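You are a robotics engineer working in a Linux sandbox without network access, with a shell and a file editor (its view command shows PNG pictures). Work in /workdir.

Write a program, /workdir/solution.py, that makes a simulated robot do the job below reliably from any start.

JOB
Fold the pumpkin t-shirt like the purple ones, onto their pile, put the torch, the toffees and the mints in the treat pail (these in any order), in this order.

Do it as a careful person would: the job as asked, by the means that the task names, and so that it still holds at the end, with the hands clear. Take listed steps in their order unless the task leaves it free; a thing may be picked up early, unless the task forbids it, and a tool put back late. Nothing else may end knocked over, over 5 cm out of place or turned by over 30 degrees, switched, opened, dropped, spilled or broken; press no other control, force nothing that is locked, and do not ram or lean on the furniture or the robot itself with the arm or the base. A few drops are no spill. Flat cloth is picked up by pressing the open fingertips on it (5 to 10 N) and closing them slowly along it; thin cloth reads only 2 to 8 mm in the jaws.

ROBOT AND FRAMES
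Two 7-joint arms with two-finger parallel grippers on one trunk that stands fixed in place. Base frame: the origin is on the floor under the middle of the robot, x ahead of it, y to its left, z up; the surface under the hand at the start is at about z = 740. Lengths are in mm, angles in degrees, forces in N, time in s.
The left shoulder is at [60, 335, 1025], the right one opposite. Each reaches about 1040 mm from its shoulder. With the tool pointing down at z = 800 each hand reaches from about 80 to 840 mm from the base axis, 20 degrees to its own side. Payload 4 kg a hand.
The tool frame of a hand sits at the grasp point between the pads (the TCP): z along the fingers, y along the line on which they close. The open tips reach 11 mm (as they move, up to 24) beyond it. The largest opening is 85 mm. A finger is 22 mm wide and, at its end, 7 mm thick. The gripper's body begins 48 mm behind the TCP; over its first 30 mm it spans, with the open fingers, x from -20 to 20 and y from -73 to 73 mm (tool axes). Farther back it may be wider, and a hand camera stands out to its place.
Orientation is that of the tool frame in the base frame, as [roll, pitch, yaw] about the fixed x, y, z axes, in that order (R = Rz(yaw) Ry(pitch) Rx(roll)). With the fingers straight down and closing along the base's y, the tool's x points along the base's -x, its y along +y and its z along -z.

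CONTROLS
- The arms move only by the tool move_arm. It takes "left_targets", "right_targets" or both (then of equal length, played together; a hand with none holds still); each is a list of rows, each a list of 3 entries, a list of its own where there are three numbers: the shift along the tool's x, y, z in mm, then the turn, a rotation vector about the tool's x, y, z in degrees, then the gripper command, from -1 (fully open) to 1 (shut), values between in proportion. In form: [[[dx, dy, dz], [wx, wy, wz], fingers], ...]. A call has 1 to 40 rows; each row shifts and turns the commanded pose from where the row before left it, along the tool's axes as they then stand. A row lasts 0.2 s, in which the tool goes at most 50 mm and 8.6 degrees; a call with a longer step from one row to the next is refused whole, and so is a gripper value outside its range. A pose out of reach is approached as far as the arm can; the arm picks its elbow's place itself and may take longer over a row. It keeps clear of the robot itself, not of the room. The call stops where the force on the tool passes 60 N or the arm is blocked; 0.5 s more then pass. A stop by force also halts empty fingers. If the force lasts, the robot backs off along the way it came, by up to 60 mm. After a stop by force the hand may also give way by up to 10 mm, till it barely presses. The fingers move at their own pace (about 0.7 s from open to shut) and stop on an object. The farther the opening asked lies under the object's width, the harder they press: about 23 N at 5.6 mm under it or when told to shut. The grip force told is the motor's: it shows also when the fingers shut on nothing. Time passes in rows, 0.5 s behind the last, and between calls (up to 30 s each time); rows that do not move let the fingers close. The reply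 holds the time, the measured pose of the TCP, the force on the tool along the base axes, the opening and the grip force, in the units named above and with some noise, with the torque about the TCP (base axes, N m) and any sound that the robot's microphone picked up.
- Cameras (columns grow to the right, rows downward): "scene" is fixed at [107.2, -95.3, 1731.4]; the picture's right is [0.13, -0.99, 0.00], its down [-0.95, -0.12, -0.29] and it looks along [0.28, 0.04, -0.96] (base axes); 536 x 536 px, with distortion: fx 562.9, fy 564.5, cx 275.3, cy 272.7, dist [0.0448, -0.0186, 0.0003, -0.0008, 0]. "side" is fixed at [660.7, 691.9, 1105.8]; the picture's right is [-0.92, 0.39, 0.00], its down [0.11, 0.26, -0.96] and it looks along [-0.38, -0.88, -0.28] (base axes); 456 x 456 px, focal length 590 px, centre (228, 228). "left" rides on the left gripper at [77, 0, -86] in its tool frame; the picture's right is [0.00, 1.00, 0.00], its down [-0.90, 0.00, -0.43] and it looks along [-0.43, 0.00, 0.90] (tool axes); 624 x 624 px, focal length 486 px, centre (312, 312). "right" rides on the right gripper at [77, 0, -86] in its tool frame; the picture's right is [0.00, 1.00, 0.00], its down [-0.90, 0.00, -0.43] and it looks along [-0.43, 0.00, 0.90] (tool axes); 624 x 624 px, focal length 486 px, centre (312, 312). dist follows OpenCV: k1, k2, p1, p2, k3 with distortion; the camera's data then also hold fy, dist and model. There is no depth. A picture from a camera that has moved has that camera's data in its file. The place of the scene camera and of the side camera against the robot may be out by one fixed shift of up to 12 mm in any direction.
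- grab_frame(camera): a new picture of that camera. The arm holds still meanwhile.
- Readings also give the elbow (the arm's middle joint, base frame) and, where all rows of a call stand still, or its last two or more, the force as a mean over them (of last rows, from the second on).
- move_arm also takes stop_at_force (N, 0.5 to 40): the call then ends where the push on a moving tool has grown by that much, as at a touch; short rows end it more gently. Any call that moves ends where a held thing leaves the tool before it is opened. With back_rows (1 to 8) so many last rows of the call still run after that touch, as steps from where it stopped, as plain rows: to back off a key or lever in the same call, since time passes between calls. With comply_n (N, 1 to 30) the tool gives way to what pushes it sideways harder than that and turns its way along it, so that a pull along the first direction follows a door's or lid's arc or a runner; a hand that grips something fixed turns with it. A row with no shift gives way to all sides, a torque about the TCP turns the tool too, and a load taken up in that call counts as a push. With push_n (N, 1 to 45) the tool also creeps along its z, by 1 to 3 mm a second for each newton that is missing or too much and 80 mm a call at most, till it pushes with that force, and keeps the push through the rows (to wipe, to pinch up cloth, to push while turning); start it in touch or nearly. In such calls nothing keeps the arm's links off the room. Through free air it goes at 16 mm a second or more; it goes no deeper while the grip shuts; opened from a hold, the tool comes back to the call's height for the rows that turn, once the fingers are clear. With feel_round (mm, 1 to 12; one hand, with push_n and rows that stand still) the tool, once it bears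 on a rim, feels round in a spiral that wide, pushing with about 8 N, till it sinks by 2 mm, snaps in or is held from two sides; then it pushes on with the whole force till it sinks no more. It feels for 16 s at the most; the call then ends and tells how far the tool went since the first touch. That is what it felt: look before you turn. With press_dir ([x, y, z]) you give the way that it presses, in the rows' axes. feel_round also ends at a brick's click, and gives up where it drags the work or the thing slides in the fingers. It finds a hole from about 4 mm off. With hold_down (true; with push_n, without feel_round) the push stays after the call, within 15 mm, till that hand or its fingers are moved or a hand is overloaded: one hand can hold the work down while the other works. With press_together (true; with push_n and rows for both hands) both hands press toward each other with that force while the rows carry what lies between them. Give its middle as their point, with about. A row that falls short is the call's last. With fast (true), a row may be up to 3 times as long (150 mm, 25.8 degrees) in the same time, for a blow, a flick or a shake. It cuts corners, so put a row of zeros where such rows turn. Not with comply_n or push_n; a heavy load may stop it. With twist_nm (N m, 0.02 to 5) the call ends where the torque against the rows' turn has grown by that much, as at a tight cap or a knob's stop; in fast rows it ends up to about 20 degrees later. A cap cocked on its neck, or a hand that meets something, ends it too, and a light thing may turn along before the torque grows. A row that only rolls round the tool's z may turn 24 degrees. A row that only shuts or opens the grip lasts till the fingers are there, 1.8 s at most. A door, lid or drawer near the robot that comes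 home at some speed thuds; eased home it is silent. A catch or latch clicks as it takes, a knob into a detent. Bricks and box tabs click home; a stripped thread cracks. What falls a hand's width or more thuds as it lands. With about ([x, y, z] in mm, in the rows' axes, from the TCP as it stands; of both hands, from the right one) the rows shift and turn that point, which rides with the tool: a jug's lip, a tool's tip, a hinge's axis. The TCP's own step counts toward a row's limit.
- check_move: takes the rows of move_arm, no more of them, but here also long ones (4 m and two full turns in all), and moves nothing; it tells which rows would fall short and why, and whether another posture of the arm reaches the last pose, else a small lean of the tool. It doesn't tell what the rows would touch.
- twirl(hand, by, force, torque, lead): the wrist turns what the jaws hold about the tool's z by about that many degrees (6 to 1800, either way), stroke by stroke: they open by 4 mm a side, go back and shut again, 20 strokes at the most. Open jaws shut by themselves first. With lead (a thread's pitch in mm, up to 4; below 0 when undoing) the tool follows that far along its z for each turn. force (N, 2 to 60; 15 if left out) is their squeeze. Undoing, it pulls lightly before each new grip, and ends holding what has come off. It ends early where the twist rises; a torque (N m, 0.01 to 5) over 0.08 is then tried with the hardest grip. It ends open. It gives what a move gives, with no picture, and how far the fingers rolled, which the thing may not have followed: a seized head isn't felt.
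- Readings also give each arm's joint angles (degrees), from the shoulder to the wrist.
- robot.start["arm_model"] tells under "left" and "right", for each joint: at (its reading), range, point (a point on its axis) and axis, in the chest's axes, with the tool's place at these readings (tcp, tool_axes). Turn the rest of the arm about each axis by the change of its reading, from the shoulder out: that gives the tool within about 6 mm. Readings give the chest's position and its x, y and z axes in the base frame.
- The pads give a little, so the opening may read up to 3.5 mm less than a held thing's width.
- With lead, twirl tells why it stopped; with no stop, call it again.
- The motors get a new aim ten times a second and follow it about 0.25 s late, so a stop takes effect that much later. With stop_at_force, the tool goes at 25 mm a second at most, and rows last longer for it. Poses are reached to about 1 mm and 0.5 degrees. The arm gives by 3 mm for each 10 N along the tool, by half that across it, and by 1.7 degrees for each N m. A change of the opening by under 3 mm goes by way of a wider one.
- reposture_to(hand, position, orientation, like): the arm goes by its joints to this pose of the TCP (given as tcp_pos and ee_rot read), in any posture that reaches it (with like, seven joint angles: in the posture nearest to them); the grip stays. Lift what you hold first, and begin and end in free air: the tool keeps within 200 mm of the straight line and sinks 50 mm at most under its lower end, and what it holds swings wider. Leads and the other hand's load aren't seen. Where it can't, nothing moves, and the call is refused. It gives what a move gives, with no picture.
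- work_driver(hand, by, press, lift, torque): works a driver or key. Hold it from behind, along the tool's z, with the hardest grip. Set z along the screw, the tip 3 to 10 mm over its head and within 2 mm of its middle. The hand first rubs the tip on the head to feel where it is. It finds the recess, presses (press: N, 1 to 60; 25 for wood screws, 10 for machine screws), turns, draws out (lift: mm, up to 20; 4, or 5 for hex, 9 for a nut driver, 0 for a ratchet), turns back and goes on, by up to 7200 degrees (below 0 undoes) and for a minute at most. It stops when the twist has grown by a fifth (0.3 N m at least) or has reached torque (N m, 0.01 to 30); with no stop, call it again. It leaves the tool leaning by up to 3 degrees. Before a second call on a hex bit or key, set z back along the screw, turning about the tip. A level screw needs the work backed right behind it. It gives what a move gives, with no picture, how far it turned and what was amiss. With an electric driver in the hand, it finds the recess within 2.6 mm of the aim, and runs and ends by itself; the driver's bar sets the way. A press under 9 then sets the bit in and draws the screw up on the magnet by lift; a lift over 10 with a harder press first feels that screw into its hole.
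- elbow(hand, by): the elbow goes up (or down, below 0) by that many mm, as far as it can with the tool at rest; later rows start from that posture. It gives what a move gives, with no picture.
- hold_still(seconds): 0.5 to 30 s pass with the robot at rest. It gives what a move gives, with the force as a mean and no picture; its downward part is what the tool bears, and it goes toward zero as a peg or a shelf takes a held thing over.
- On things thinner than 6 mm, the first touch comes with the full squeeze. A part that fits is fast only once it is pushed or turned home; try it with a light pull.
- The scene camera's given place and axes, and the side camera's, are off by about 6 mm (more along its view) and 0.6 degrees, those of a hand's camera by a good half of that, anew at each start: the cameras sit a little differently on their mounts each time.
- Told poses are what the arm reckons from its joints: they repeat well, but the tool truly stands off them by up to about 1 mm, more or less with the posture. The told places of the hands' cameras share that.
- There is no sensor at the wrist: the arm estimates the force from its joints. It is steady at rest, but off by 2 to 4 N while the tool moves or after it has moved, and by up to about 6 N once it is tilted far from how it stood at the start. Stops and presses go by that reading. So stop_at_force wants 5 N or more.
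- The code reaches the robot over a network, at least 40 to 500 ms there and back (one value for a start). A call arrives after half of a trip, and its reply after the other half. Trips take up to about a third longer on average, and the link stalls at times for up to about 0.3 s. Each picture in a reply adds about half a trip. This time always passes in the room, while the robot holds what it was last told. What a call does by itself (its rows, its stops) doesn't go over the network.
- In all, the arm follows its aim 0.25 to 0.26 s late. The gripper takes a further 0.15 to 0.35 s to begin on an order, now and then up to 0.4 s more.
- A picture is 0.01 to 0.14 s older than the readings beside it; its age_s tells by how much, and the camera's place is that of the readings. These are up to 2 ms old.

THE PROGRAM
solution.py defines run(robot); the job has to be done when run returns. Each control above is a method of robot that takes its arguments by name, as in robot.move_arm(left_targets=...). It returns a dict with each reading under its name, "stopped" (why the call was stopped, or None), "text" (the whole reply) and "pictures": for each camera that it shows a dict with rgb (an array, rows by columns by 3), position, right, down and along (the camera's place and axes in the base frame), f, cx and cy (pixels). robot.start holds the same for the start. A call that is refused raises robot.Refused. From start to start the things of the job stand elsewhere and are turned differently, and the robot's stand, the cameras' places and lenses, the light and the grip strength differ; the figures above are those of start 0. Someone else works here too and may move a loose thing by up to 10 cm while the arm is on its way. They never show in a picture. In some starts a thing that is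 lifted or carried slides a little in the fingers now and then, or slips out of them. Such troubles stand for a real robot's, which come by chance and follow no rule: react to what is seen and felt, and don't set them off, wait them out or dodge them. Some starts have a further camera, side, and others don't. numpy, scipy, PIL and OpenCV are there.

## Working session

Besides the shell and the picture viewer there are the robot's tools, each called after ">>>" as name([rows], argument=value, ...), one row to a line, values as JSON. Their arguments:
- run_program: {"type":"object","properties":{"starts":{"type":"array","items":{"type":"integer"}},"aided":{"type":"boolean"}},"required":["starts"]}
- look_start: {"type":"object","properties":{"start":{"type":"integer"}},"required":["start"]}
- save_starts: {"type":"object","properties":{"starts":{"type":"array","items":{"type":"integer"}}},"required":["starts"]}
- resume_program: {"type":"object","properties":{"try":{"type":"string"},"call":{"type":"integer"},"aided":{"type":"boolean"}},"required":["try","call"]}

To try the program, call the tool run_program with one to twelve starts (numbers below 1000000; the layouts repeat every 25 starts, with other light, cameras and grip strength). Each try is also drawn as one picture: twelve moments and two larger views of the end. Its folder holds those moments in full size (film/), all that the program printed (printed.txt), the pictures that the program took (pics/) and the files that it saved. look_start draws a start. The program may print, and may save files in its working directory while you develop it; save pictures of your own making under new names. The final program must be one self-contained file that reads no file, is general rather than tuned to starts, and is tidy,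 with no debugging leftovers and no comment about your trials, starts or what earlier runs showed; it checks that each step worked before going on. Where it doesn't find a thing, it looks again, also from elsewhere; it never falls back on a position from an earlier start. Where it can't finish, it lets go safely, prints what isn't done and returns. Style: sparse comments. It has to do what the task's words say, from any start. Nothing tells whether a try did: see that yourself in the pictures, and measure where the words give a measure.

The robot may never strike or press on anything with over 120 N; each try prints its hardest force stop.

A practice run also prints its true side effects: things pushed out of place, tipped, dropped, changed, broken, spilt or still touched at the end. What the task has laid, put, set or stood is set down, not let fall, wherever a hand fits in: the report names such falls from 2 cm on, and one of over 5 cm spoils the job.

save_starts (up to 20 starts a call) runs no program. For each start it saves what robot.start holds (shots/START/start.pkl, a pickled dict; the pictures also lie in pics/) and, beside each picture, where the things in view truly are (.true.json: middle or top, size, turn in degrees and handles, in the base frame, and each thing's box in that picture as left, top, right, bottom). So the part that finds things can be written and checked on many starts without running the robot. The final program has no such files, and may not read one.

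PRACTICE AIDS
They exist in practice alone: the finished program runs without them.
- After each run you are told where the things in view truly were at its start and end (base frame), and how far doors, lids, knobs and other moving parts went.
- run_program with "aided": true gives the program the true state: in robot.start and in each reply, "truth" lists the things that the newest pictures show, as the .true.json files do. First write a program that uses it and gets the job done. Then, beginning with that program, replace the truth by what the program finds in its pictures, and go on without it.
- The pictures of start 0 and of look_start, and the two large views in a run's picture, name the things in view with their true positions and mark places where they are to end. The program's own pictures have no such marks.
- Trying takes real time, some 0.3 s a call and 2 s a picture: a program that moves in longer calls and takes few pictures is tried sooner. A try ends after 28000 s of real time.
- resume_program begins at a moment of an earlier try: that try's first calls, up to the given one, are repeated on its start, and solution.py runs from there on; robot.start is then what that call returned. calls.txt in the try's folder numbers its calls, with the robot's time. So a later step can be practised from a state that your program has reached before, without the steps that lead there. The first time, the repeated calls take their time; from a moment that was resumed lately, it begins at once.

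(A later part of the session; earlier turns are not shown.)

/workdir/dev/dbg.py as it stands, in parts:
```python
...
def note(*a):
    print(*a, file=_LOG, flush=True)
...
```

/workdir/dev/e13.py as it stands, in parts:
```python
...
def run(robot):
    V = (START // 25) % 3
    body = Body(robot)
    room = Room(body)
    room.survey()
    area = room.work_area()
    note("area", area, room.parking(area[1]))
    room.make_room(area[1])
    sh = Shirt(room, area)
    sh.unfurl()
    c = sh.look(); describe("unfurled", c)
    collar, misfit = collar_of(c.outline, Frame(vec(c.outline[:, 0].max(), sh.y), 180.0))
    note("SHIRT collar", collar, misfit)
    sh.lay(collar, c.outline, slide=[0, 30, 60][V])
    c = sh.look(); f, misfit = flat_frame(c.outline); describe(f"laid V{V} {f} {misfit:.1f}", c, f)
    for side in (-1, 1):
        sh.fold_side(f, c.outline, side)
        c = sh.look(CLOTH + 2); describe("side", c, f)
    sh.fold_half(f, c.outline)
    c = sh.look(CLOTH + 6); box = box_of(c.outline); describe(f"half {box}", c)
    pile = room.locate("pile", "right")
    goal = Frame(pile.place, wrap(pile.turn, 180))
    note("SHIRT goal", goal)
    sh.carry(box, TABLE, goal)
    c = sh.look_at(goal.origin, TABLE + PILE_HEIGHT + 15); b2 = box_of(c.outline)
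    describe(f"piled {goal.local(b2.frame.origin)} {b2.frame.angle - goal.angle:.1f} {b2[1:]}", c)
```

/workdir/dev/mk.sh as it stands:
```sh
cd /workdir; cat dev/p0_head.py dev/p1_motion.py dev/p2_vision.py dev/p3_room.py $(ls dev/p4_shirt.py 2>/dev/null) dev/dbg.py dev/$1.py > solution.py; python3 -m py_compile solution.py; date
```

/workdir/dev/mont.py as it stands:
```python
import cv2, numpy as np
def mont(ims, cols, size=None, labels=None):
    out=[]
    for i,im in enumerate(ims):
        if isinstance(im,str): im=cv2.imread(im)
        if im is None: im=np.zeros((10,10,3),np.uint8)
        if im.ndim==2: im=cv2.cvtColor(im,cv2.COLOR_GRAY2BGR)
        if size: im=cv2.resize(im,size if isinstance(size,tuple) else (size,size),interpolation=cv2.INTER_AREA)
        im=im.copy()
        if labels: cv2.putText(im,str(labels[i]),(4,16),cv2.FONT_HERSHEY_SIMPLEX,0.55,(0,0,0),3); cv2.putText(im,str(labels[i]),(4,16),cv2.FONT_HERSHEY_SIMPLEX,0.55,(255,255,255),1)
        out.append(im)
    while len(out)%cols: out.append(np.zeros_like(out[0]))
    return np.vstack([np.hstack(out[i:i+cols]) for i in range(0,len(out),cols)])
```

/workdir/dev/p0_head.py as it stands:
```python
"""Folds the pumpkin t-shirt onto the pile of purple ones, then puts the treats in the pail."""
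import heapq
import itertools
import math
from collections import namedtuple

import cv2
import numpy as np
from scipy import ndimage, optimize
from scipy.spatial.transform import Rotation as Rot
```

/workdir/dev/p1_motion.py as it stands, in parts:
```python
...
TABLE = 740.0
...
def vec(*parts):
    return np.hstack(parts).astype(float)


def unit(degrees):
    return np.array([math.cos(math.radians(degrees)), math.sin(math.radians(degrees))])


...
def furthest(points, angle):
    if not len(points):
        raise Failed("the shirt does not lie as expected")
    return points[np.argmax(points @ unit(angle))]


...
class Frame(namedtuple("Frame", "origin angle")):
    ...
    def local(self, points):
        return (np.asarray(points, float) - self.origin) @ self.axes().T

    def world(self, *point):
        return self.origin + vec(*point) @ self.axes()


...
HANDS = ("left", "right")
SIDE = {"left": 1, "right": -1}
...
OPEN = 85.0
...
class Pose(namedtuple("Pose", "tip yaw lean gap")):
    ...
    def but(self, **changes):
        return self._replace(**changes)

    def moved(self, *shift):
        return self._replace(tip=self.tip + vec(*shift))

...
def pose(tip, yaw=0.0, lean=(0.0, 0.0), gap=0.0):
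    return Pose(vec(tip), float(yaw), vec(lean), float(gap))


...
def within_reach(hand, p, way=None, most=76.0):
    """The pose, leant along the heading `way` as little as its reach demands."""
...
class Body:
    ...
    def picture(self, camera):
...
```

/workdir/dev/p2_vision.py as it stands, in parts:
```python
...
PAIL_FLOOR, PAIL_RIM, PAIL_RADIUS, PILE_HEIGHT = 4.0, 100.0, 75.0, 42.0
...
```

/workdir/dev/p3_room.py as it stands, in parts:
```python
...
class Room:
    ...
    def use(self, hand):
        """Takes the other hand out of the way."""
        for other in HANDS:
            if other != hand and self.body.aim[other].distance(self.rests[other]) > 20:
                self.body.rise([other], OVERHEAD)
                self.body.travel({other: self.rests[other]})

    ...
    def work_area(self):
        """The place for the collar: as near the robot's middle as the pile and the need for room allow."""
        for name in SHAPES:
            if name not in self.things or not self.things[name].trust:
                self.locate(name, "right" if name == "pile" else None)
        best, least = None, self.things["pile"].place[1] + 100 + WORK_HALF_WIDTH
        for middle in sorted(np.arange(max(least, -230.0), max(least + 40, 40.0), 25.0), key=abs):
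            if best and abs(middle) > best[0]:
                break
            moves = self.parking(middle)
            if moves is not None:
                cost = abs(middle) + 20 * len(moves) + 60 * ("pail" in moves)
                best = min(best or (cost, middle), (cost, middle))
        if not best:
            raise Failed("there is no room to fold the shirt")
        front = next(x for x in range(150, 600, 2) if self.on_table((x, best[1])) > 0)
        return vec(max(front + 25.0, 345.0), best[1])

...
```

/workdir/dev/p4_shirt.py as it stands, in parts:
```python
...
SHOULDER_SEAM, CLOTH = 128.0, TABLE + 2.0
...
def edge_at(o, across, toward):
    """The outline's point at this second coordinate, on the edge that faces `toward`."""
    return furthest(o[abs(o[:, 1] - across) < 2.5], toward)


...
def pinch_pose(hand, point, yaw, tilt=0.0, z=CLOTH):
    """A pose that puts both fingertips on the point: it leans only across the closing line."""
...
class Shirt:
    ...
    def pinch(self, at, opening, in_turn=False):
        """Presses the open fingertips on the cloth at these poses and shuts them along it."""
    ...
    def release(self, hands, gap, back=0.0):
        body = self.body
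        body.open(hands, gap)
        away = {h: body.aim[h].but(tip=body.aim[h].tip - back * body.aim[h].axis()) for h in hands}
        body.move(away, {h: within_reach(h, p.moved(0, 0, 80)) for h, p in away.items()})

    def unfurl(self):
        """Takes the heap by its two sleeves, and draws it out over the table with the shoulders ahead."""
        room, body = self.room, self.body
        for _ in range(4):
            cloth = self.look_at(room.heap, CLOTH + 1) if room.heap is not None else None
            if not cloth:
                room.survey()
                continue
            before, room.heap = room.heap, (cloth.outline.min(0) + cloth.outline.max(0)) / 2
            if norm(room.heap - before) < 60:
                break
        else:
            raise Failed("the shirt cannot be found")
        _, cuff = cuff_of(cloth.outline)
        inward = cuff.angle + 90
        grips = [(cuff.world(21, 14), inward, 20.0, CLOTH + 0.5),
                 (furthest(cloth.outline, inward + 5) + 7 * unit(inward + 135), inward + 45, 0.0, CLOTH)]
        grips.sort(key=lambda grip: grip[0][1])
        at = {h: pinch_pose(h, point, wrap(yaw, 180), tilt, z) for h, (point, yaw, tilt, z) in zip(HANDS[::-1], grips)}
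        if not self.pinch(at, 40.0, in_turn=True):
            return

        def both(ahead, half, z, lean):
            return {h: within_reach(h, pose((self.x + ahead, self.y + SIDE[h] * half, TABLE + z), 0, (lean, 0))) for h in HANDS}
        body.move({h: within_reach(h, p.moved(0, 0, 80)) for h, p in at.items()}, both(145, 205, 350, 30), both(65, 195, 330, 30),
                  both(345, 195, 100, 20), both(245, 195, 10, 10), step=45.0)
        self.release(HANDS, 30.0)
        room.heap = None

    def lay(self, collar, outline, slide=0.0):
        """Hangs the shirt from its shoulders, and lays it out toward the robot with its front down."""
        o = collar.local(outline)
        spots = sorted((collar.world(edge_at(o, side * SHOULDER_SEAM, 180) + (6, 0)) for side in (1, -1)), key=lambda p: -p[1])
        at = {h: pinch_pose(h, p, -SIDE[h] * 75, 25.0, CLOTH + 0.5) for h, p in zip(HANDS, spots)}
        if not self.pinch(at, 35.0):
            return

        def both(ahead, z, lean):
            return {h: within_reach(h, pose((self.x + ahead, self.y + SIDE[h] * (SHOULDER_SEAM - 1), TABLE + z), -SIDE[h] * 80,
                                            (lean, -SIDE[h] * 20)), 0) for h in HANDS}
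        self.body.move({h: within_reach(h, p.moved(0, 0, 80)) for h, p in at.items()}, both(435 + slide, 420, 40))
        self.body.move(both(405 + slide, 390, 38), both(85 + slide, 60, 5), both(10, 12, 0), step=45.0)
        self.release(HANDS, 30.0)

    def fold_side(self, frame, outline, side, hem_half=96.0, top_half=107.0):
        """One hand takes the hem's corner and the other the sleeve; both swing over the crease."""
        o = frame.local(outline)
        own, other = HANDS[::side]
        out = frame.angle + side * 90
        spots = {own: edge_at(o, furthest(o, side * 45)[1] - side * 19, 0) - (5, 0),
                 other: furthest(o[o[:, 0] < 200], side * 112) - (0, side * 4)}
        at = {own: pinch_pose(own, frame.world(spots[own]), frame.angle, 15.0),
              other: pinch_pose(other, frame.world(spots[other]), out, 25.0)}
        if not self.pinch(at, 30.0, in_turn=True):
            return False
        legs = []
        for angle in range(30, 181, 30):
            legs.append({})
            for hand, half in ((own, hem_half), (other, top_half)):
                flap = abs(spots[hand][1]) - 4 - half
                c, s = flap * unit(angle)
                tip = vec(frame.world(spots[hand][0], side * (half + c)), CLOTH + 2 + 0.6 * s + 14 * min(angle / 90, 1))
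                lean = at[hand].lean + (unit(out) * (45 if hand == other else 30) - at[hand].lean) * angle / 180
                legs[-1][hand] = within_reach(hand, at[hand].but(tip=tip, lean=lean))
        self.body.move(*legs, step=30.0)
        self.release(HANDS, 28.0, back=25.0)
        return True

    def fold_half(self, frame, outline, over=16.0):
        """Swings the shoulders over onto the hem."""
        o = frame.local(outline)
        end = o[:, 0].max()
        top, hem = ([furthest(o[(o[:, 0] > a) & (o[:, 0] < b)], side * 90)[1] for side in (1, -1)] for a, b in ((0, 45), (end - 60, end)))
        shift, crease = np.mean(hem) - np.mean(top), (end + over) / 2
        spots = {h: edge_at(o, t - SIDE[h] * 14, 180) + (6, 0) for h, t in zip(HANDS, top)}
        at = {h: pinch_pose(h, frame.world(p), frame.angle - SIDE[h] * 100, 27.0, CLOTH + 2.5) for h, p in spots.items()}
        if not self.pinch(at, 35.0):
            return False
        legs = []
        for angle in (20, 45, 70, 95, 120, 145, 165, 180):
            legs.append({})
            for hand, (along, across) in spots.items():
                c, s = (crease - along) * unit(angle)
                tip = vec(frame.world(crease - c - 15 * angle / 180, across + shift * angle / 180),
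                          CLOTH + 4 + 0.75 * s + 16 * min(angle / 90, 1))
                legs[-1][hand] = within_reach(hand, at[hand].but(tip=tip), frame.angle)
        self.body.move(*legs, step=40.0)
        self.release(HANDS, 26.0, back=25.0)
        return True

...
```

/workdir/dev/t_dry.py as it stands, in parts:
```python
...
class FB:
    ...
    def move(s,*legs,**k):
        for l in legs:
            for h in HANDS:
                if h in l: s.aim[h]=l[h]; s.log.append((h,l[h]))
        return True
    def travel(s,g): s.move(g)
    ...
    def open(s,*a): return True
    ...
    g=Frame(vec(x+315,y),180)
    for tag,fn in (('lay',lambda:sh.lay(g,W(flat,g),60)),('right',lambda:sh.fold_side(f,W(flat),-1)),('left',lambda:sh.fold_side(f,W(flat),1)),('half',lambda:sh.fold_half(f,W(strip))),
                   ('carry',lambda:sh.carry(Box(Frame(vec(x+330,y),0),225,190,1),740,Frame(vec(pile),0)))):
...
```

```bash
cd /workdir; cat dev/cl.py; python3 dev/cl.py 018 230 all; ls runs | tail -14; for d in runs/018*; do echo $d; grep SHIRT $d/log.txt | cut -c1-230; done
```

```text
"""montage of the shirt looks: cl.py RUN size starts [columns]"""
import sys,os,glob,pickle; sys.path.insert(0,'/workdir/dev')
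exec(''.join(open(f'/workdir/dev/{n}.py').read() for n in ('p0_head','p1_motion','p2_vision')))
from mont import mont
def ortho(pics,c,z,half,size):
    k=np.linspace(half,-half,size); y,x=np.meshgrid(c[1]+k,c[0]+k); g=np.stack([x,y,np.full_like(x,z)],-1)
    L=[cv2.remap(p['rgb'],project(p,g).astype(np.float32),None,cv2.INTER_LINEAR) for p in pics]
    return np.where((y>c[1])[...,None],L[0],L[-1])[...,::-1]
def axis(p,z): return on_level(p,[(312,312-486*math.tan(math.radians(9 if z<760 else 5)))],740)[0]
def looks(r):
    ds=[(os.path.basename(f)[1:4],pickle.load(open(f,'rb'))) for f in sorted(glob.glob(r+'/v*pkl'))]
    out=[]
    for i,(n,d) in enumerate(ds):
        w=d['who']
        if w.startswith('look_at') and 'unfurl' not in w: out.append((n,[d['pic']],axis(d['pic'],795),795,180))
        elif w.split('<')[0]=='look' and i+1<len(ds) and ds[i+1][1]['who']==w and d['pic']['position'][1]>ds[i+1][1]['pic']['position'][1]:
            ps=[d['pic'],ds[i+1][1]['pic']]; out.append((n,ps,(axis(ps[0],742)+axis(ps[1],742))/2,743,270))
    return out
if __name__=='__main__':
    run,size=sys.argv[1],int(sys.argv[2]); sel=eval(sys.argv[3]) if len(sys.argv)>3 and sys.argv[3]!='all' else None
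    pick=eval(sys.argv[4]) if len(sys.argv)>4 else None; per=int(sys.argv[5]) if len(sys.argv)>5 else 1
    rows=[]
    for r in sorted(glob.glob(f'/workdir/runs/{run}_*'),key=lambda r:int(r.split('start')[-1])):
        k=int(r.split('start')[-1])
        if sel and k not in sel: continue
        L=looks(r)
        if pick: L=[L[i] for i in pick if -len(L)<=i<len(L)]
        rows.append([(f'{k} {n}',ortho(ps,c,z,h,size)) for n,ps,c,z,h in L])
    w=max(map(len,rows)); cells=[c for r in rows for c in r+[('',np.zeros((9,9,3),np.uint8))]*(w-len(r))]
    cv2.imwrite('/workdir/viz/m.png',mont([c[1] for c in cells],w*per,size,[c[0] for c in cells]))
017_start830
017_start831
018_start850
018_start855
018_start858
018_start866
018_start877
018_start886
018_start896
018_start898
018_start903
018_start906
018_start912
018_start920
runs/018_start850
SHIRT unfurled area 100253 printed 207
SHIRT collar Frame(origin=array([726.6,   6. ]), angle=182.95617909868196) 4.3754220243295325
SHIRT laid V1 Frame(origin=array([304.2, -17.5]), angle=2.6051275699010197) 3.8 area 143240 printed 0 s -1.0 438.0 sides [[170, 194, 188, 158, 157, 149], [-168, -244, -213, -163, -162, -159]]
SHIRT side area 107891 printed 0 s -1.0 440.0 sides [[166, 193, 187, 155, 153, 146], [-87, -87, -89, -91, -95, -105]]
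SHIRT side area 79082 printed 0 s -3.0 441.0 sides [[80, 84, 89, 95, 101, 110], [-88, -90, -88, -89, -91, -97]]
SHIRT half Box(frame=Frame(origin=array([661.7,   2.5]), angle=8.746162414550781), length=np.float64(232.79954891993515), width=np.float64(215.3890016681529), fill=np.float64(0.8609668246941808)) area 43575 printed 2629
SHIRT goal Frame(origin=array([ 500.1, -683.6]), angle=np.float64(0.6319207433812011))
SHIRT piled [0.5 6.2] -9.2 (np.float64(226.02454885837767), np.float64(209.30824442039201), np.float64(0.7540351470392196)) area 36102 printed 2585
runs/018_start855
SHIRT unfurled area 94462 printed 15
SHIRT collar Frame(origin=array([ 802.3, -149. ]), angle=179.08727632342473) 6.998666559761571
SHIRT laid V1 Frame(origin=array([ 415.7, -158.8]), angle=-2.3119053664775784) 7.9 area 137727 printed 0 s 1.0 411.0 sides [[204, 229, 197, 155, 158, 150], [-196, -224, -160, -164, -163, -158]]
SHIRT side area 101196 printed 3 s -13.0 416.0 sides [[189, 235, 199, 150, 151, 146], [-76, -77, -79, -81, -86, -91]]
SHIRT side area 65779 printed 0 s -12.0 419.0 sides [[61, 71, 78, 85, 90, 93], [-76, -77, -80, -82, -83, -84]]
SHIRT half Box(frame=Frame(origin=array([ 765.8, -171.4]), angle=0.8303154110908508), length=np.float64(244.01785286345952), width=np.float64(185.98046936873664), fill=np.float64(0.8521995888485095)) area 39070 printed 2527
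SHIRT goal Frame(origin=array([ 652.2, -833.3]), angle=np.float64(0.2015289312525823))
SHIRT piled [-3.   9.5] -0.2 (np.float64(242.0), np.float64(205.0), np.float64(0.8476919975811328)) area 42429 printed 2812
runs/018_start858
SHIRT unfurled area 97163 printed 0
SHIRT collar Frame(origin=array([718.7,  10.1]), angle=183.48925686967692) 1.9957423487260486
SHIRT laid V1 Frame(origin=array([303.7,  -7.7]), angle=2.1922410581518617) 3.9 area 141181 printed 7 s -3.0 439.0 sides [[161, 188, 181, 152, 153, 152], [-175, -242, -214, -159, -162, -161]]
SHIRT side area 102215 printed 0 s -5.0 440.0 sides [[158, 188, 181, 148, 149, 148], [-76, -78, -79, -83, -88, -95]]
SHIRT side area 73103 printed 0 s -0.0 440.0 sides [[82, 88, 87, 91, 94, 93], [-75, -79, -81, -83, -86, -90]]
SHIRT half Box(frame=Frame(origin=array([652.9,  27.1]), angle=1.3019527196884155), length=np.float64(231.57656330710086), width=np.float64(228.75910915848507), fill=np.float64(0.7871411235145979)) area 42087 printed 2788
SHIRT goal Frame(origin=array([ 454. , -434.5]), angle=np.float64(2.8785519210454282))
SHIRT piled [-7.3 -0.1] 0.7 (np.float64(222.8152381003473), np.float64(187.44675004059775), np.float64(0.8227746598026897)) area 34730 printed 2584
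runs/018_start866
SHIRT unfurled area 99057 printed 80
SHIRT collar Frame(origin=array([771.8, 106.5]), angle=178.85118310954994) 2.3701351639830777
SHIRT laid V1 Frame(origin=array([349.8, 100.3]), angle=0.5594165355110051) 2.9 area 135852 printed 0 s -1.0 436.0 sides [[171, 187, 181, 160, 158, 150], [-164, -183, -182, -153, -157, -157]]
SHIRT side area 108013 printed 0 s -2.0 437.0 sides [[165, 188, 180, 157, 155, 144], [-76, -92, -92, -95, -107, -114]]
SHIRT side area 78776 printed 0 s -4.0 438.0 sides [[65, 74, 84, 92, 101, 110], [-87, -100, -97, -96, -101, -103]]
SHIRT half Box(frame=Frame(origin=array([524.7, 116.1]), angle=13.324530601501465), length=np.float64(397.50329784963185), width=np.float64(221.4525882075348), fill=np.float64(0.8161254206728108)) area 72396 printed 0
SHIRT goal Frame(origin=array([ 603.5, -286. ]), angle=np.float64(0.3217042538205561))
SHIRT piled [18.5  7.7] -13.4 (np.float64(329.39168692001294), np.float64(188.71746157267148), np.float64(0.5835723801051643)) area 36688 printed 0
runs/018_start877
SHIRT unfurled area 100848 printed 7
SHIRT collar Frame(origin=array([825.7,  -1. ]), angle=177.07282348063785) 2.596525309301212
SHIRT laid V2 Frame(origin=array([390.4,  -7.9]), angle=-0.012988821006907198) 2.6 area 139902 printed 0 s -6.0 442.0 sides [[168, 190, 196, 161, 162, 157], [-155, -193, -196, -156, -156, -155]]
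SHIRT side area 105488 printed 0 s -3.0 445.0 sides [[159, 189, 191, 156, 154, 151], [-78, -79, -81, -86, -90, -93]]
SHIRT side area 73292 printed 0 s 2.0 448.0 sides [[78, 83, 85, 89, 91, 98], [-79, -81, -81, -83, -85, -84]]
SHIRT half Box(frame=Frame(origin=array([751.8,   9.5]), angle=1.4144232273101807), length=np.float64(249.417808346813), width=np.float64(206.29514898818238), fill=np.float64(0.7910221536134622)) area 41111 printed 2694
SHIRT goal Frame(origin=array([ 651.3, -633.4]), angle=np.float64(-0.14718046674906304))
SHIRT piled [-7. 15.] 0.1 (np.float64(244.0000000000001), np.float64(200.0), np.float64(0.7912397540983607)) area 38984 printed 2169
runs/018_start886
SHIRT unfurled area 100247 printed 0
SHIRT collar Frame(origin=array([731.7, -45. ]), angle=180.63848719853053) 3.492691941836197
SHIRT laid V2 Frame(origin=array([296. , -62.9]), angle=2.5471554545098836) 3.4 area 148157 printed 0 s -1.0 443.0 sides [[164, 223, 211, 163, 162, 152], [-172, -244, -217, -162, -160, -156]]
SHIRT side area 108667 printed 0 s -0.0 448.0 sides [[157, 220, 212, 159, 157, 148], [-76, -79, -81, -84, -88, -93]]
SHIRT side area 72729 printed 0 s -0.0 451.0 sides [[84, 83, 83, 85, 89, 95], [-76, -79, -80, -82, -84, -84]]
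SHIRT half Box(frame=Frame(origin=array([649.4, -47. ]), angle=2.337306022644043), length=np.float64(232.07207392265067), width=np.float64(183.31675090833352), fill=np.float64(0.9017881111315951)) area 38747 printed 3130
SHIRT goal Frame(origin=array([ 450.8, -734.9]), angle=np.float64(2.7258710821569707))
SHIRT piled [-14.5   0. ] 1.5 (np.float64(216.8936723855702), np.float64(170.22104583347846), np.float64(0.9201415922354043)) area 34337 printed 2972
runs/018_start896
SHIRT unfurled area 103135 printed 187
SHIRT collar Frame(origin=array([836.6,  -6. ]), angle=178.2642790526894) 4.174693910220019
SHIRT laid V2 Frame(origin=array([391.2,  -5.6]), angle=-2.324442903824369) 3.2 area 146132 printed 0 s -5.0 448.0 sides [[167, 238, 222, 166, 163, 156], [-152, -180, -197, -155, -157, -159]]
SHIRT side area 112025 printed 0 s -3.0 448.0 sides [[158, 230, 223, 160, 156, 147], [-74, -88, -88, -88, -90, -95]]
SHIRT side area 71594 printed 0 s 3.0 451.0 sides [[69, 74, 75, 81, 84, 94], [-77, -88, -90, -86, -83, -82]]
SHIRT half Box(frame=Frame(origin=array([739.7, -24.9]), angle=-0.8814010620117188), length=np.float64(239.41782075558473), width=np.float64(177.67128391348456), fill=np.float64(0.8818537397893362)) area 37893 printed 2781
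SHIRT goal Frame(origin=array([ 649.7, -633.1]), angle=np.float64(0.046416031342459974))
SHIRT piled [-26.3   6.8] -8.8 (np.float64(238.42566490412895), np.float64(167.49098846519558), np.float64(0.836038745241687)) area 33736 printed 3222
runs/018_start898
SHIRT unfurled area 97048 printed 0
SHIRT collar Frame(origin=array([720.9,  18.7]), angle=182.73377199655835) 2.6410080168687378
SHIRT laid V2 Frame(origin=array([296.3,  -9.2]), angle=-1.734950325126466) 1.3 area 143604 printed 3 s -4.0 441.0 sides [[177, 204, 194, 163, 163, 157], [-144, -204, -211, -159, -160, -159]]
SHIRT side area 106890 printed 0 s -3.0 445.0 sides [[168, 203, 189, 158, 156, 150], [-78, -84, -85, -76, -91, -97]]
SHIRT side area 76028 printed 0 s -1.0 447.0 sides [[75, 81, 84, 89, 95, 111], [-77, -84, -85, -85, -86, -87]]
SHIRT half Box(frame=Frame(origin=array([653.6,  -7.2]), angle=-3.4165802001953125), length=np.float64(236.89164394813076), width=np.float64(209.16488560497666), fill=np.float64(0.8500000034708436)) area 42515 printed 2695
SHIRT goal Frame(origin=array([ 450.2, -532.9]), angle=np.float64(-0.2596021244294775))
SHIRT piled [-11.7 -19.1] 1.5 (np.float64(213.8360963301976), np.float64(187.7536468625728), np.float64(0.7685342553549236)) area 31224 printed 2049
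runs/018_start903
SHIRT unfurled area 99084 printed 0
SHIRT collar Frame(origin=array([731.8, 187.2]), angle=176.825420479615) 4.475999344299372
SHIRT laid V0 Frame(origin=array([295.8, 187.9]), angle=-2.3671822992827076) 3.5 area 141627 printed 0 s -5.0 439.0 sides [[166, 193, 188, 156, 156, 148], [-181, -242, -206, -159, -160, -157]]
SHIRT side area 101480 printed 0 s -6.0 441.0 sides [[159, 195, 185, 152, 151, 145], [-72, -75, -76, -78, -83, -91]]
SHIRT side area 69056 printed 0 s -6.0 442.0 sides [[73, 80, 82, 87, 89, 86], [-72, -75, -75, -78, -78, -80]]
SHIRT half Box(frame=Frame(origin=array([643.5, 188.1]), angle=-3.0664901733398438), length=np.float64(235.09147305384016), width=np.float64(200.6408657813745), fill=np.float64(0.8278114263508043)) area 39434 printed 2860
SHIRT goal Frame(origin=array([ 553.5, -233.9]), angle=np.float64(-0.5977728782779792))
SHIRT piled [-6.  -4.6] 0.6 (np.float64(218.0), np.float64(174.99999999999997), np.float64(0.8444822929516103)) area 32580 printed 1991
runs/018_start906
SHIRT unfurled area 99776 printed 32
SHIRT collar Frame(origin=array([733.4,  68.1]), angle=180.4964946702508) 5.807370271677501
SHIRT laid V0 Frame(origin=array([296.9,  50.4]), angle=-1.2151646305692516) 3.5 area 141990 printed 0 s -5.0 443.0 sides [[178, 202, 197, 164, 163, 158], [-153, -190, -196, -157, -157, -157]]
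SHIRT side area 106959 printed 0 s -3.0 443.0 sides [[171, 204, 196, 160, 158, 154], [-73, -75, -76, -81, -87, -94]]
SHIRT side area 71340 printed 0 s -0.0 448.0 sides [[78, 81, 82, 85, 87, 92], [-73, -76, -76, -79, -83, -84]]
SHIRT half Box(frame=Frame(origin=array([659. ,  51.3]), angle=-1.1017074584960938), length=np.float64(243.89721478298998), width=np.float64(192.0606417681837), fill=np.float64(0.8426436531278888)) area 39863 printed 2944
SHIRT goal Frame(origin=array([ 552.6, -335.4]), angle=np.float64(2.805794985153142))
SHIRT piled [-13.7   0.9] 1.7 (np.float64(222.4914484846788), np.float64(175.25065410109852), np.float64(0.8554882631312111)) area 33738 printed 2427
runs/018_start912
SHIRT unfurled area 101060 printed 4
SHIRT collar Frame(origin=array([727.7, -95.3]), angle=182.13730912593448) 2.98068929027479
SHIRT laid V0 Frame(origin=array([ 294.5, -109.2]), angle=1.3217487284597909) 2.5 area 145238 printed 0 s -5.0 441.0 sides [[161, 198, 192, 159, 160, 161], [-163, -216, -213, -167, -167, -164]]
SHIRT side area 110137 printed 0 s -5.0 443.0 sides [[154, 199, 192, 156, 156, 155], [-89, -90, -91, -91, -98, -101]]
SHIRT side area 79613 printed 0 s -5.0 446.0 sides [[80, 88, 89, 95, 96, 97], [-89, -91, -92, -91, -95, -96]]
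SHIRT half Box(frame=Frame(origin=array([ 650.8, -107.3]), angle=0.8951737284660339), length=np.float64(251.8442591445425), width=np.float64(213.39582732233936), fill=np.float64(0.7993020554120073)) area 43353 printed 1555
SHIRT goal Frame(origin=array([ 498.8, -533.9]), angle=np.float64(0.5144101313010054))
SHIRT piled [-7.8 -8.8] 10.9 (np.float64(229.22203164348076), np.float64(206.57122524819857), np.float64(0.7479934895314259)) area 35759 printed 1899
runs/018_start920
SHIRT unfurled area 93715 printed 0
SHIRT collar Frame(origin=array([707. , -38.7]), angle=186.81837669976397) 5.1431796512797945
SHIRT laid V0 Frame(origin=array([326.3,  45.7]), angle=-1.51660240365025) 4.5 area 111247 printed 0 s 7.0 389.0 sides [[114, 81, 107, 131, 58], [-291, -298, -277, -210, -176]]
SHIRT side area 66408 printed 1077 s -6.0 388.0 sides [[119, 84, 108, 129, 74], [-90, -96, -94, -91, -88]]
SHIRT side area 63341 printed 1066 s -4.0 389.0 sides [[117, 83, 96, 105, 82], [-91, -95, -92, -87, -84]]
SHIRT half Box(frame=Frame(origin=array([517.5,  54.8]), angle=0.0), length=np.float64(389.0), width=np.float64(215.0), fill=np.float64(0.7462784717040858)) area 62927 printed 973
SHIRT goal Frame(origin=array([ 501.3, -435.5]), angle=np.float64(3.0333087718314147))
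SHIRT piled [-7.6 -4.3] -7.5 (np.float64(328.81373399289), np.float64(181.18866813777575), np.float64(0.8157129193579735)) area 49044 printed 374
```

View /workdir/viz/m.png

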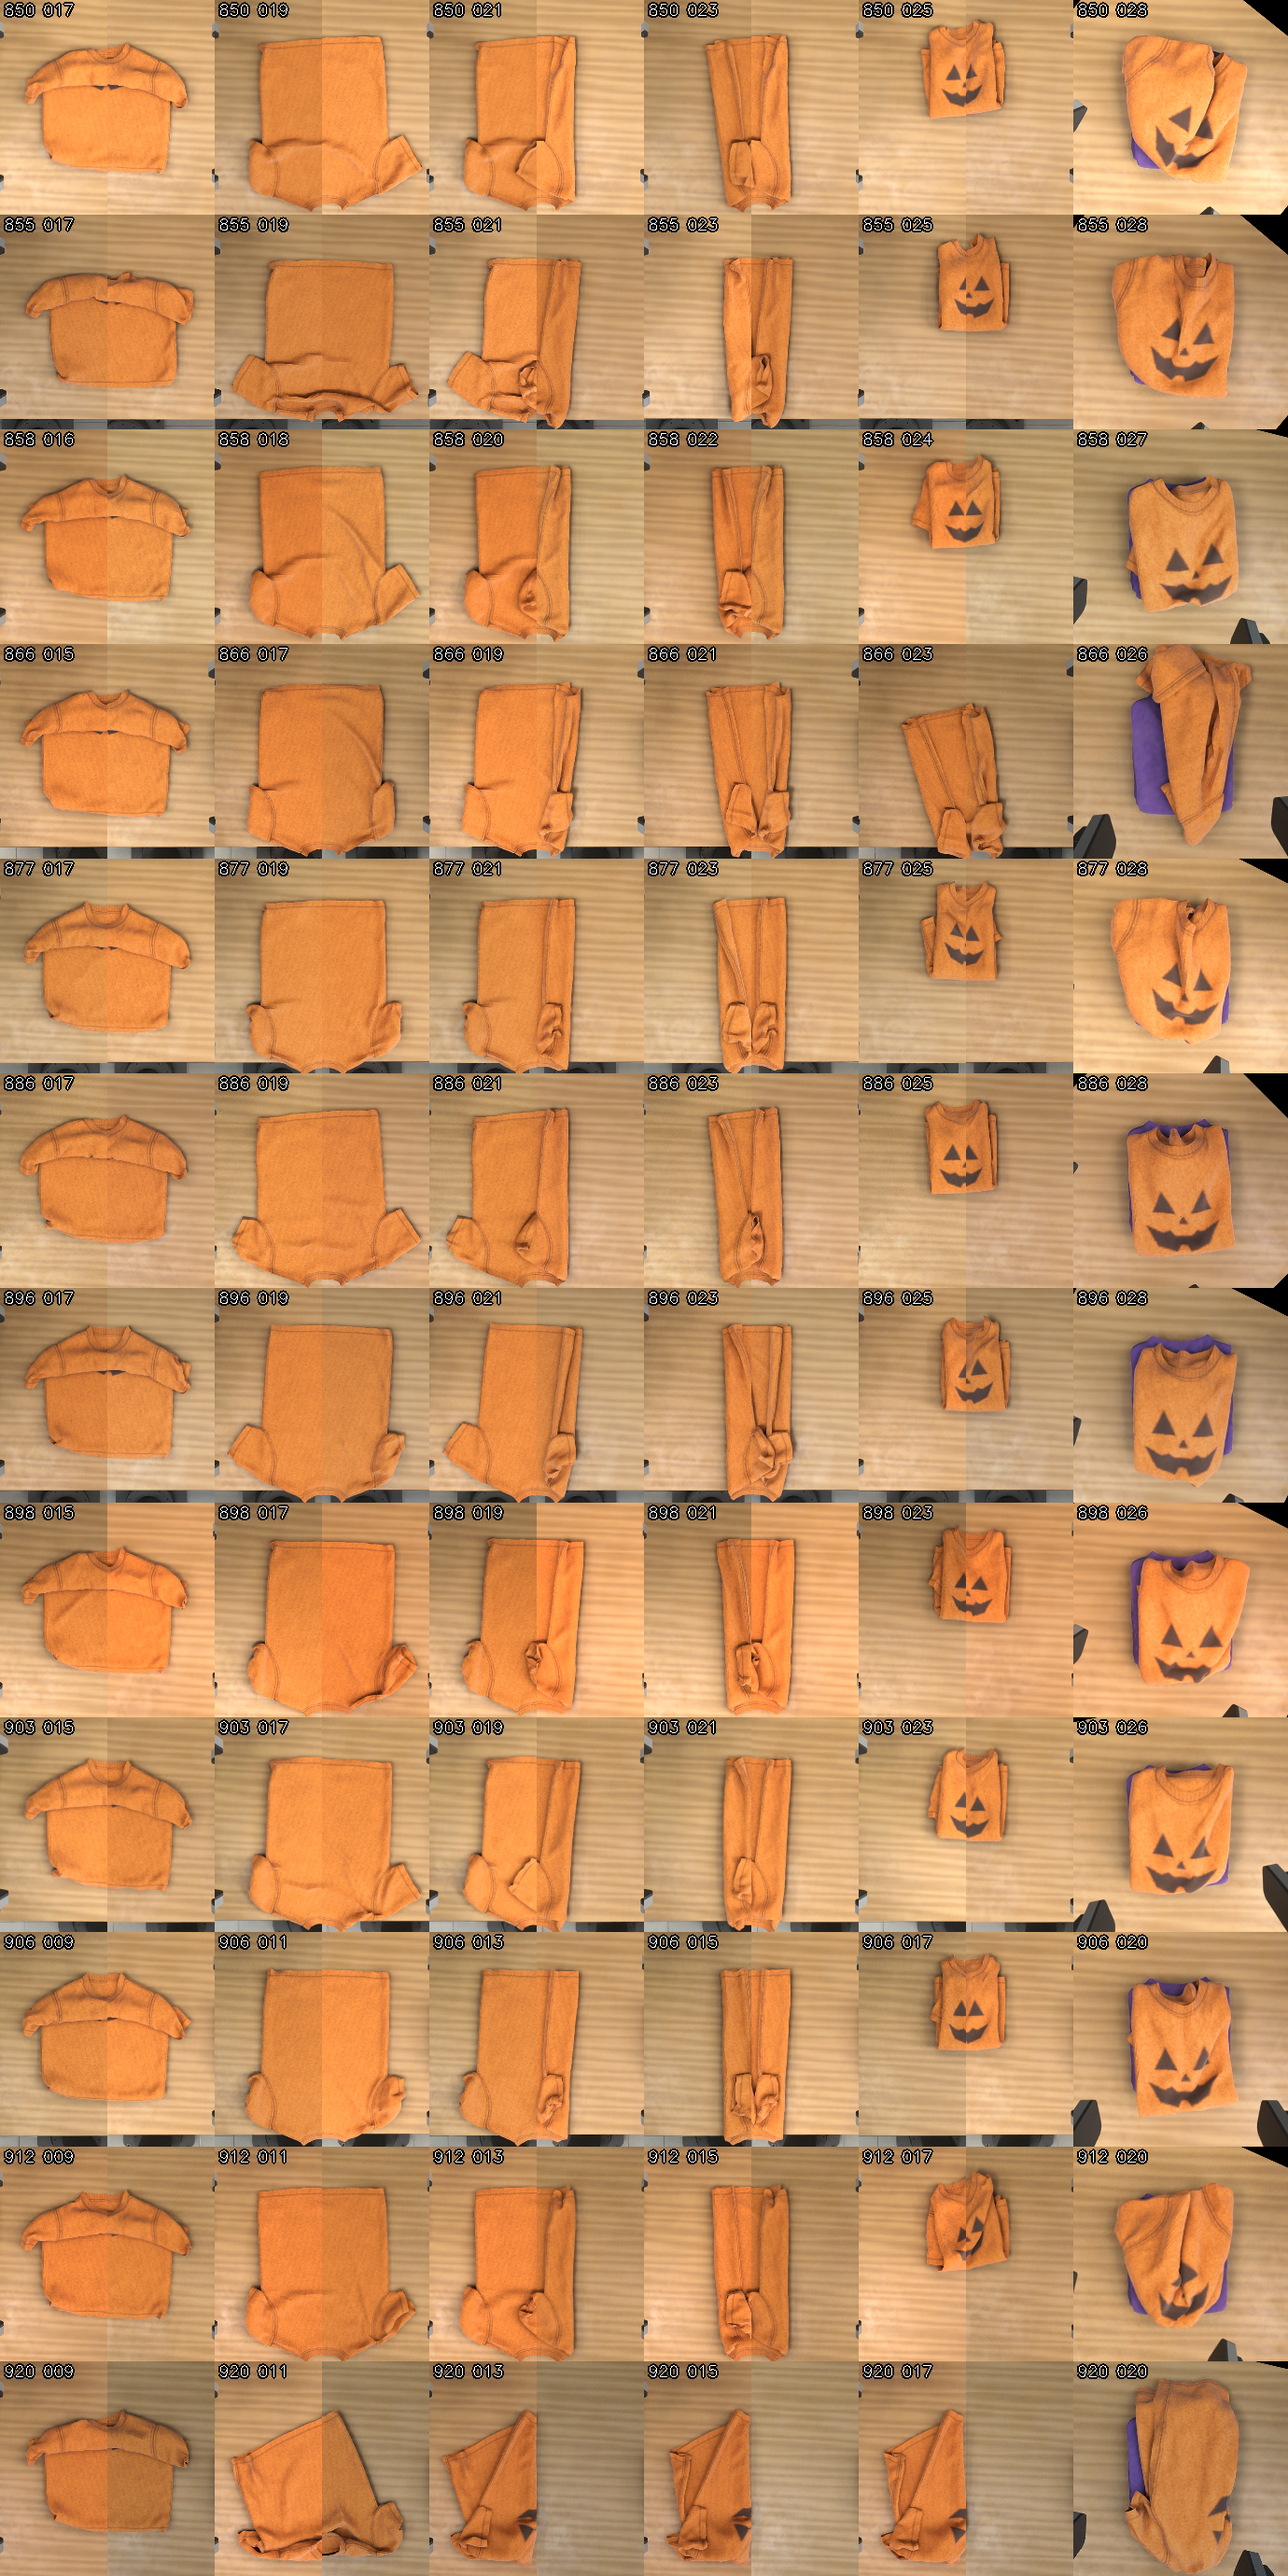

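```bash
cd /workdir/dev; cp p4_shirt.py old_p4a.py; python3 - <<'E'
import re
s=open('p4_shirt.py').read()
a=s.index("        def both(ahead, half, z, lean):"); b=s.index("    def lay(self")
s=s[:a]+'''        def both(ahead, half, z, lean):
            x = max(self.x - 35.0, 300.0) + ahead
            return {h: within_reach(h, pose((x, self.y + SIDE[h] * half, TABLE + z), 0, (lean, 0))) for h in HANDS}
        body.move({h: within_reach(h, p.moved(0, 0, 80)) for h, p in at.items()}, both(145, 205, 350, 30), both(65, 195, 330, 30),
                  both(345, 195, 100, 20), both(245, 195, 10, 10), both(245 + pull, 195, 10, 10), step=45.0)
        self.release(HANDS, 30.0)
        room.heap = None

'''+s[b:]
s=s.replace("def unfurl(self):","def unfurl(self, pull):")
s=s.replace("def lay(self, collar, outline, slide=0.0):","def lay(self, collar, outline):")
s=s.replace('''        self.body.move({h: within_reach(h, p.moved(0, 0, 80)) for h, p in at.items()}, both(435 + slide, 420, 40))
        self.body.move(both(405 + slide, 390, 38), both(85 + slide, 60, 5), both(10, 12, 0), step=45.0)
''','''        far = min(543.0, 950.0 - self.x)
        self.body.move({h: within_reach(h, p.moved(0, 0, 80)) for h, p in at.items()}, both(far, 420, 40))
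        self.body.move(both(far - 30, 390, 38), both(far - 350, 60, 5), both(58, 12, 0), step=45.0)
''')
s=s.replace("hem_half=96.0, top_half=107.0","hem_half=100.0, top_half=122.0")
a=s.index("    def fold_half(self")
s=s[:a]+'''    def fold_hem(self, frame, outline, short=12.0):
        """Swings the hem over onto the shoulders."""
        o = frame.local(outline)
        end = np.median([edge_at(o, t, 0)[0] for t in range(-60, 61, 20)])
        top, hem = ([furthest(o[(o[:, 0] > a) & (o[:, 0] < b)], side * 90)[1] for side in (1, -1)] for a, b in ((45, 110), (end - 50, end)))
        shift, crease = np.mean(top) - np.mean(hem), end / 2
        spots = {h: edge_at(o, t - SIDE[h] * 20, 0) - (7, 0) for h, t in zip(HANDS, hem)}
        at = {h: pinch_pose(h, frame.world(p), frame.angle - SIDE[h] * 85, 27.0, CLOTH + 1.5) for h, p in spots.items()}
        if not self.pinch(at, 35.0):
            return False
        legs = []
        for angle in (20, 45, 70, 95, 120, 145, 165, 180):
            legs.append({})
            for hand, (along, across) in spots.items():
                c, s = (along - crease) * unit(angle)
                tip = vec(frame.world(crease + c + short * angle / 180, across + shift * angle / 180),
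                          CLOTH + 4 + 0.7 * s + 18 * min(angle / 90, 1))
                lean = at[hand].lean + unit(frame.angle) * 25 * angle / 180
                legs[-1][hand] = within_reach(hand, at[hand].but(tip=tip, lean=lean), frame.angle)
        self.body.move(*legs, step=40.0)
        self.release(HANDS, 26.0, back=25.0)
        return True

    def carry(self, box, goal, curl=0.0, slide=0.0, peek=None):
        """Hangs the folded shirt from its crease, and lays it on the pile the other way up, from the far edge on."""
        body, hand, half = self.body, "right", box.length / 2
        self.room.use(hand)
        at = pinch_pose(hand, box.frame.world(half - 12, 0), box.frame.angle - 90, 0.0, TABLE + 5)
        if not self.pinch({hand: at}, 55.0):
            return False

        def over(frame, along, z, lean):
            return {hand: within_reach(hand, pose(vec(frame.world(along, 0), z), frame.angle - 90, unit(frame.angle) * lean), frame.angle)}
        top = TABLE + PILE_HEIGHT
        body.move({hand: within_reach(hand, at.moved(-28 * unit(box.frame.angle), 105))}, over(box.frame, 40 - half, top + 250, -curl), step=35.0)
        peek and peek()
        body.move(over(goal, half + 15 + slide, top + 250, -curl), step=35.0)
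        peek and peek()
        body.move(over(goal, half + 5 + slide, top + 2 * half - 20, -curl), over(goal, 68 - half + slide, top + 48, 10), over(goal, 26 - half, top + 15, 20), step=25.0)
        self.release([hand], 45.0, back=25.0)
        return True
'''
open('p4_shirt.py','w').write(s)
s=open('p3_room.py').read()
s=s.replace("max(front + 25.0, 345.0)","max(front + 12.0, 325.0)")
open('p3_room.py','w').write(s)
s=open('e13.py').read()
s=s.replace("sh.unfurl()","sh.unfurl([0, 50, 90][V])").replace(", slide=[0, 30, 60][V])",")").replace("sh.fold_half(","sh.fold_hem(")
s=s.replace("    sh.carry(box, TABLE, goal)\n",'''    def peek():
        t = body.aim["right"].tip
        y = max(t[1] + 300, -330)
        try:
            body.travel({"left": within_reach("left", pose((min(t[0], 600), y, 1060), -90, (0, -70), OPEN), most=89)})
            body.picture("left")
        except Failed as e:
            note("peek", e)
    sh.carry(box, goal, *[(0, 0), (20, 0), (0, 25)][V], peek=peek)
''')
open('e14.py','w').write(s)
E
cat t_dry.py; sed -n '/def clearance/,/def plan_carry/p' p3_room.py
```

```text
import sys,os,time; os.chdir('/tmp')
exec(''.join(open(f'/workdir/dev/{n}.py').read() for n in ('p0_head','p1_motion','p2_vision','p3_room','p4_shirt')))
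np.set_printoptions(suppress=True, linewidth=200, precision=0)
class FB:
    def __init__(s): s.aim={h:pose((500,SIDE[h]*300,1000)) for h in HANDS}; s.log=[]
    def move(s,*legs,**k):
        for l in legs:
            for h in HANDS:
                if h in l: s.aim[h]=l[h]; s.log.append((h,l[h]))
        return True
    def travel(s,g): s.move(g)
    def rise(s,*a): pass
    def open(s,*a): return True
    def gap(s,h): return 3
def poly(pts):
    pts=np.array(pts,float); return np.vstack([np.linspace(a,b,int(norm(b-a))+1) for a,b in zip(pts,np.roll(pts,-1,0))])
half=[(13,0),(11,25),(4,42),(-1,52),(13,68),(24,90),(41,130),(100,240),(185,200),(160,163),(440,163)]
flat=poly(half+[(s,-t) for s,t in half[::-1]])
strip=poly([(13,0),(-1,52),(25,95),(440,95),(440,-95),(25,-95),(-1,-52)])
def show(tag,b):
    print('  ',tag,*[f"{h[0]}: first y{[p for k,p in b.log if k==h][2].yaw:.0f} {[p for k,p in b.log if k==h][2].lean} max {max(norm(p.lean) for k,p in b.log if k==h):.0f} end {[p for k,p in b.log if k==h][-2].lean}" for h in HANDS if sum(k==h for k,p in b.log)>2]); b.log.clear()
for (x,y),pile in (((345,0),(555,-585)),((345,150),(555,-235)),((441,-205),(655,-835)),((441,0),(655,-535)),((345,-105),(455,-735))):
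    b=FB(); r=Room(b); sh=Shirt(r,(x,y)); print(x,y)
    f=Frame(vec(x,y),0); W=lambda o,f=f:np.array([f.world(p) for p in o])
    t0=time.time(); print('   ',flat_frame(W(flat)),time.time()-t0)
    g=Frame(vec(x+315,y),180)
    for tag,fn in (('lay',lambda:sh.lay(g,W(flat,g),60)),('right',lambda:sh.fold_side(f,W(flat),-1)),('left',lambda:sh.fold_side(f,W(flat),1)),('half',lambda:sh.fold_half(f,W(strip))),
                   ('carry',lambda:sh.carry(Box(Frame(vec(x+330,y),0),225,190,1),740,Frame(vec(pile),0)))):
        try: fn(); show(tag,b)
        except Failed as e: print('  ',tag,e); b.log.clear()
    for h in HANDS: look_pose(h,vec(x+220,y+SIDE[h]*110),480,-SIDE[h]*90)
    def clearance(self, p, *besides):
        """How far fingers, held thing, knuckles, wrist and camera stay from other things, up to 15 mm."""
        jaw = p.gap / 2
        parts = np.array([(0, 0, 0, 30), (0, jaw + 2, 0, 12), (0, jaw + 17, -50, 17), (0, 52, -90, 18), (0, 0, -120, 46), (77, 0, -110, 22)])
        places = p.tip + p.rot().apply(np.vstack([parts[:, :3], parts[:, :3] * (1, -1, 1)]))
        sizes = np.tile(parts[:, 3], 2)
        return min([15.0] + [np.where(places[:, 2] - 0.6 * sizes < TABLE + height,
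                                      np.linalg.norm(places[:, :2] - place, axis=1) - radius - sizes, 15.0).min()
                             for place, radius, height in self.obstacles(*besides)])

    def route(self, name, hand, start, end):
        """Poses that carry a treat just clear of the table round the other things, or else over them."""
        a, b = start.moved(0, 0, SKIM).but(gap=end.gap), end.moved(0, 0, SKIM)
        least = min(self.clearance(a, name), self.clearance(b, name), 12.0) - 2.0
        corners = [place + (radius + (105 if height > 60 else 60)) * unit(angle)
                   for place, radius, height in self.obstacles(name, "pile") for angle in range(0, 360, 30)]
        stops = [a, b]
        for corner in corners:
            gone, left = norm(corner - a.tip[:2]), norm(corner - b.tip[:2])
            stop = a.toward(b, gone / (gone + left)).but(tip=vec(corner, a.tip[2]))
            if self.on_table(corner) > 35:
                stops.append(stop)

        def free(p, q):
            between = (p.toward(q, t) for t in np.linspace(0, 1, 3 + int(p.distance(q) / 20))[1:])
            return all(self.clearance(r, name) > least and reaches(hand, r) for r in between)

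        queue, reached = [(0.0, 0.0, (0,))], set()
        while queue:
            _, length, path = heapq.heappop(queue)
            if path[-1] in reached or len(path) > 1 and not free(stops[path[-2]], stops[path[-1]]):
                continue
            if path[-1] == 1:
                return [stops[i] for i in path]
            reached.add(path[-1])
            for i in set(range(len(stops))) - reached:
                longer = length + norm(stops[i].tip - stops[path[-1]].tip) + 20
                heapq.heappush(queue, (longer + norm(stops[i].tip - b.tip), longer, path + (i,)))
        return [a.moved(0, 0, PAIL_RIM + 15), b.moved(0, 0, PAIL_RIM + 15), b]

    def grasps(self, name, hand, leans, widest):
        thing = self.things[name]
        for rank, grip in enumerate(g for g in thing.shape.grips if g.width <= widest):
            spot = thing.place + grip.along * unit(thing.turn)
            way = azimuth(hand, spot)
            turns = range(-105, 106, 15) if grip.yaw is None else [wrap(thing.turn + grip.yaw + k - way) for k in (0, 180)]
            for turn, lean in itertools.product(turns, leans):
                p = pose(vec(spot, TABLE + grip.z), way + turn, unit(way + turn) * lean, min(grip.width + 28.0, OPEN))
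                if reaches(hand, p) and reaches(hand, p.moved(0, 0, 60)):
                    yield 15 * rank + 0.1 * abs(turn) + 0.5 * abs(lean) - 4 * self.clearance(p, name), grip, p, lean

    def plan_carry(self, name, hand, goal, yaws, leans, into_pail=False):
```

```bash
cd /workdir/dev; sed -i 's/(((345,0),(555,-585)),((345,150),(555,-235)),((441,-205),(655,-835)),((441,0),(655,-535)),((345,-105),(455,-735)))/(((325,0),(555,-585)),((327,150),(555,-235)),((427,-205),(655,-835)),((427,0),(655,-535)),((325,-105),(455,-735)))/; s/sh.lay(g,W(flat,g),60)/sh.lay(g,W(flat,g))/; s/sh.fold_half/sh.fold_hem/; s/Box(Frame(vec(x+330,y),0),225,190,1),740,Frame(vec(pile),0))/Box(Frame(vec(x+112,y),0),225,190,1),Frame(vec(pile),0),20,25)/; s/x+315,y/x+440,y/' t_dry.py; python3 t_dry.py; sh mk.sh e14
```

```text
325 0
    (Frame(origin=array([325.,  -0.]), angle=2.5021760819039675e-16), 0.28698490840588287) 0.03481721878051758
   lay l: first y-75 [  6. -24.] max 45 end [  0. -20.] r: first y75 [ 6. 24.] max 45 end [ 0. 20.]
   right l: first y-90 [  0. -25.] max 45 end [  0. -45.] r: first y0 [15.  0.] max 31 end [ 21. -22.]
   left l: first y0 [15.  0.] max 31 end [21. 22.] r: first y90 [ 0. 25.] max 45 end [ 0. 45.]
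   half l: first y-85 [  2. -27.] max 33 end [  5. -27.] r: first y85 [ 2. 27.] max 33 end [ 7. 27.]
   carry r: first y-90 [ 0. -0.] max 20 end [20.  0.]
327 150
    (Frame(origin=array([327., 150.]), angle=0.0), 0.28698490840588287) 0.023407936096191406
   lay l: first y-75 [  6. -24.] max 45 end [  0. -20.] r: first y75 [ 6. 24.] max 54 end [ 0. 20.]
   right l: first y-90 [  0. -25.] max 45 end [  0. -45.] r: first y0 [15.  0.] max 36 end [34. -9.]
   left l: first y0 [15.  0.] max 30 end [10. 28.] r: first y90 [ 0. 25.] max 45 end [ 0. 45.]
   half l: first y-85 [  2. -27.] max 33 end [  2. -27.] r: first y85 [ 3. 39.] max 46 end [21. 39.]
   carry r: first y-90 [ 0. -0.] max 20 end [20.  0.]
427 -205
    (Frame(origin=array([ 427., -205.]), angle=0.0), 0.28698490840588287) 0.023305892944335938
   lay l: first y-63 [ 17. -33.] max 73 end [  0. -20.] r: first y63 [11. 22.] max 59 end [ 0. 20.]
   right l: first y-90 [  0. -48.] max 50 end [  0. -45.] r: first y0 [18.  0.] max 37 end [ 25. -28.]
   left l: first y0 [40.  0.] max 56 end [56. -3.] r: first y90 [ 0. 25.] max 45 end [ 0. 45.]
   half l: first y-61 [ 26. -48.] max 70 end [ 51. -48.] r: first y61 [19. 35.] max 50 end [27. 35.]
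   carry the right hand cannot reach [ 808. -835. 1032.]
427 0
    (Frame(origin=array([427.,  -0.]), angle=2.5021760819039675e-16), 0.28698490840588287) 0.022904157638549805
   lay l: first y-75 [ 10. -36.] max 59 end [  0. -20.] r: first y75 [10. 36.] max 59 end [ 0. 20.]
   right l: first y-90 [  0. -25.] max 45 end [  0. -45.] r: first y0 [22.  0.] max 42 end [ 38. -17.]
   left l: first y0 [22.  0.] max 41 end [38. 17.] r: first y90 [ 0. 25.] max 45 end [ 0. 45.]
   half l: first y-61 [ 18. -32.] max 47 end [ 23. -32.] r: first y61 [18. 32.] max 47 end [23. 32.]
   carry r: first y-90 [ 0. -0.] max 25 end [20.  0.]
325 -105
    (Frame(origin=array([ 325., -105.]), angle=0.0), 0.28698490840588287) 0.022226810455322266
   lay l: first y-75 [  6. -24.] max 49 end [  0. -20.] r: first y75 [ 6. 24.] max 45 end [ 0. 20.]
   right l: first y-90 [  0. -25.] max 45 end [  0. -45.] r: first y0 [15.  0.] max 30 end [ 12. -27.]
   left l: first y0 [15.  0.] max 33 end [31. 13.] r: first y90 [ 0. 25.] max 45 end [ 0. 45.]
   half l: first y-85 [  3. -32.] max 39 end [ 15. -32.] r: first y85 [ 2. 27.] max 33 end [ 2. 27.]
   carry r: first y-90 [ 0. -0.] max 20 end [20.  0.]
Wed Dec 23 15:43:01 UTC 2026
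```

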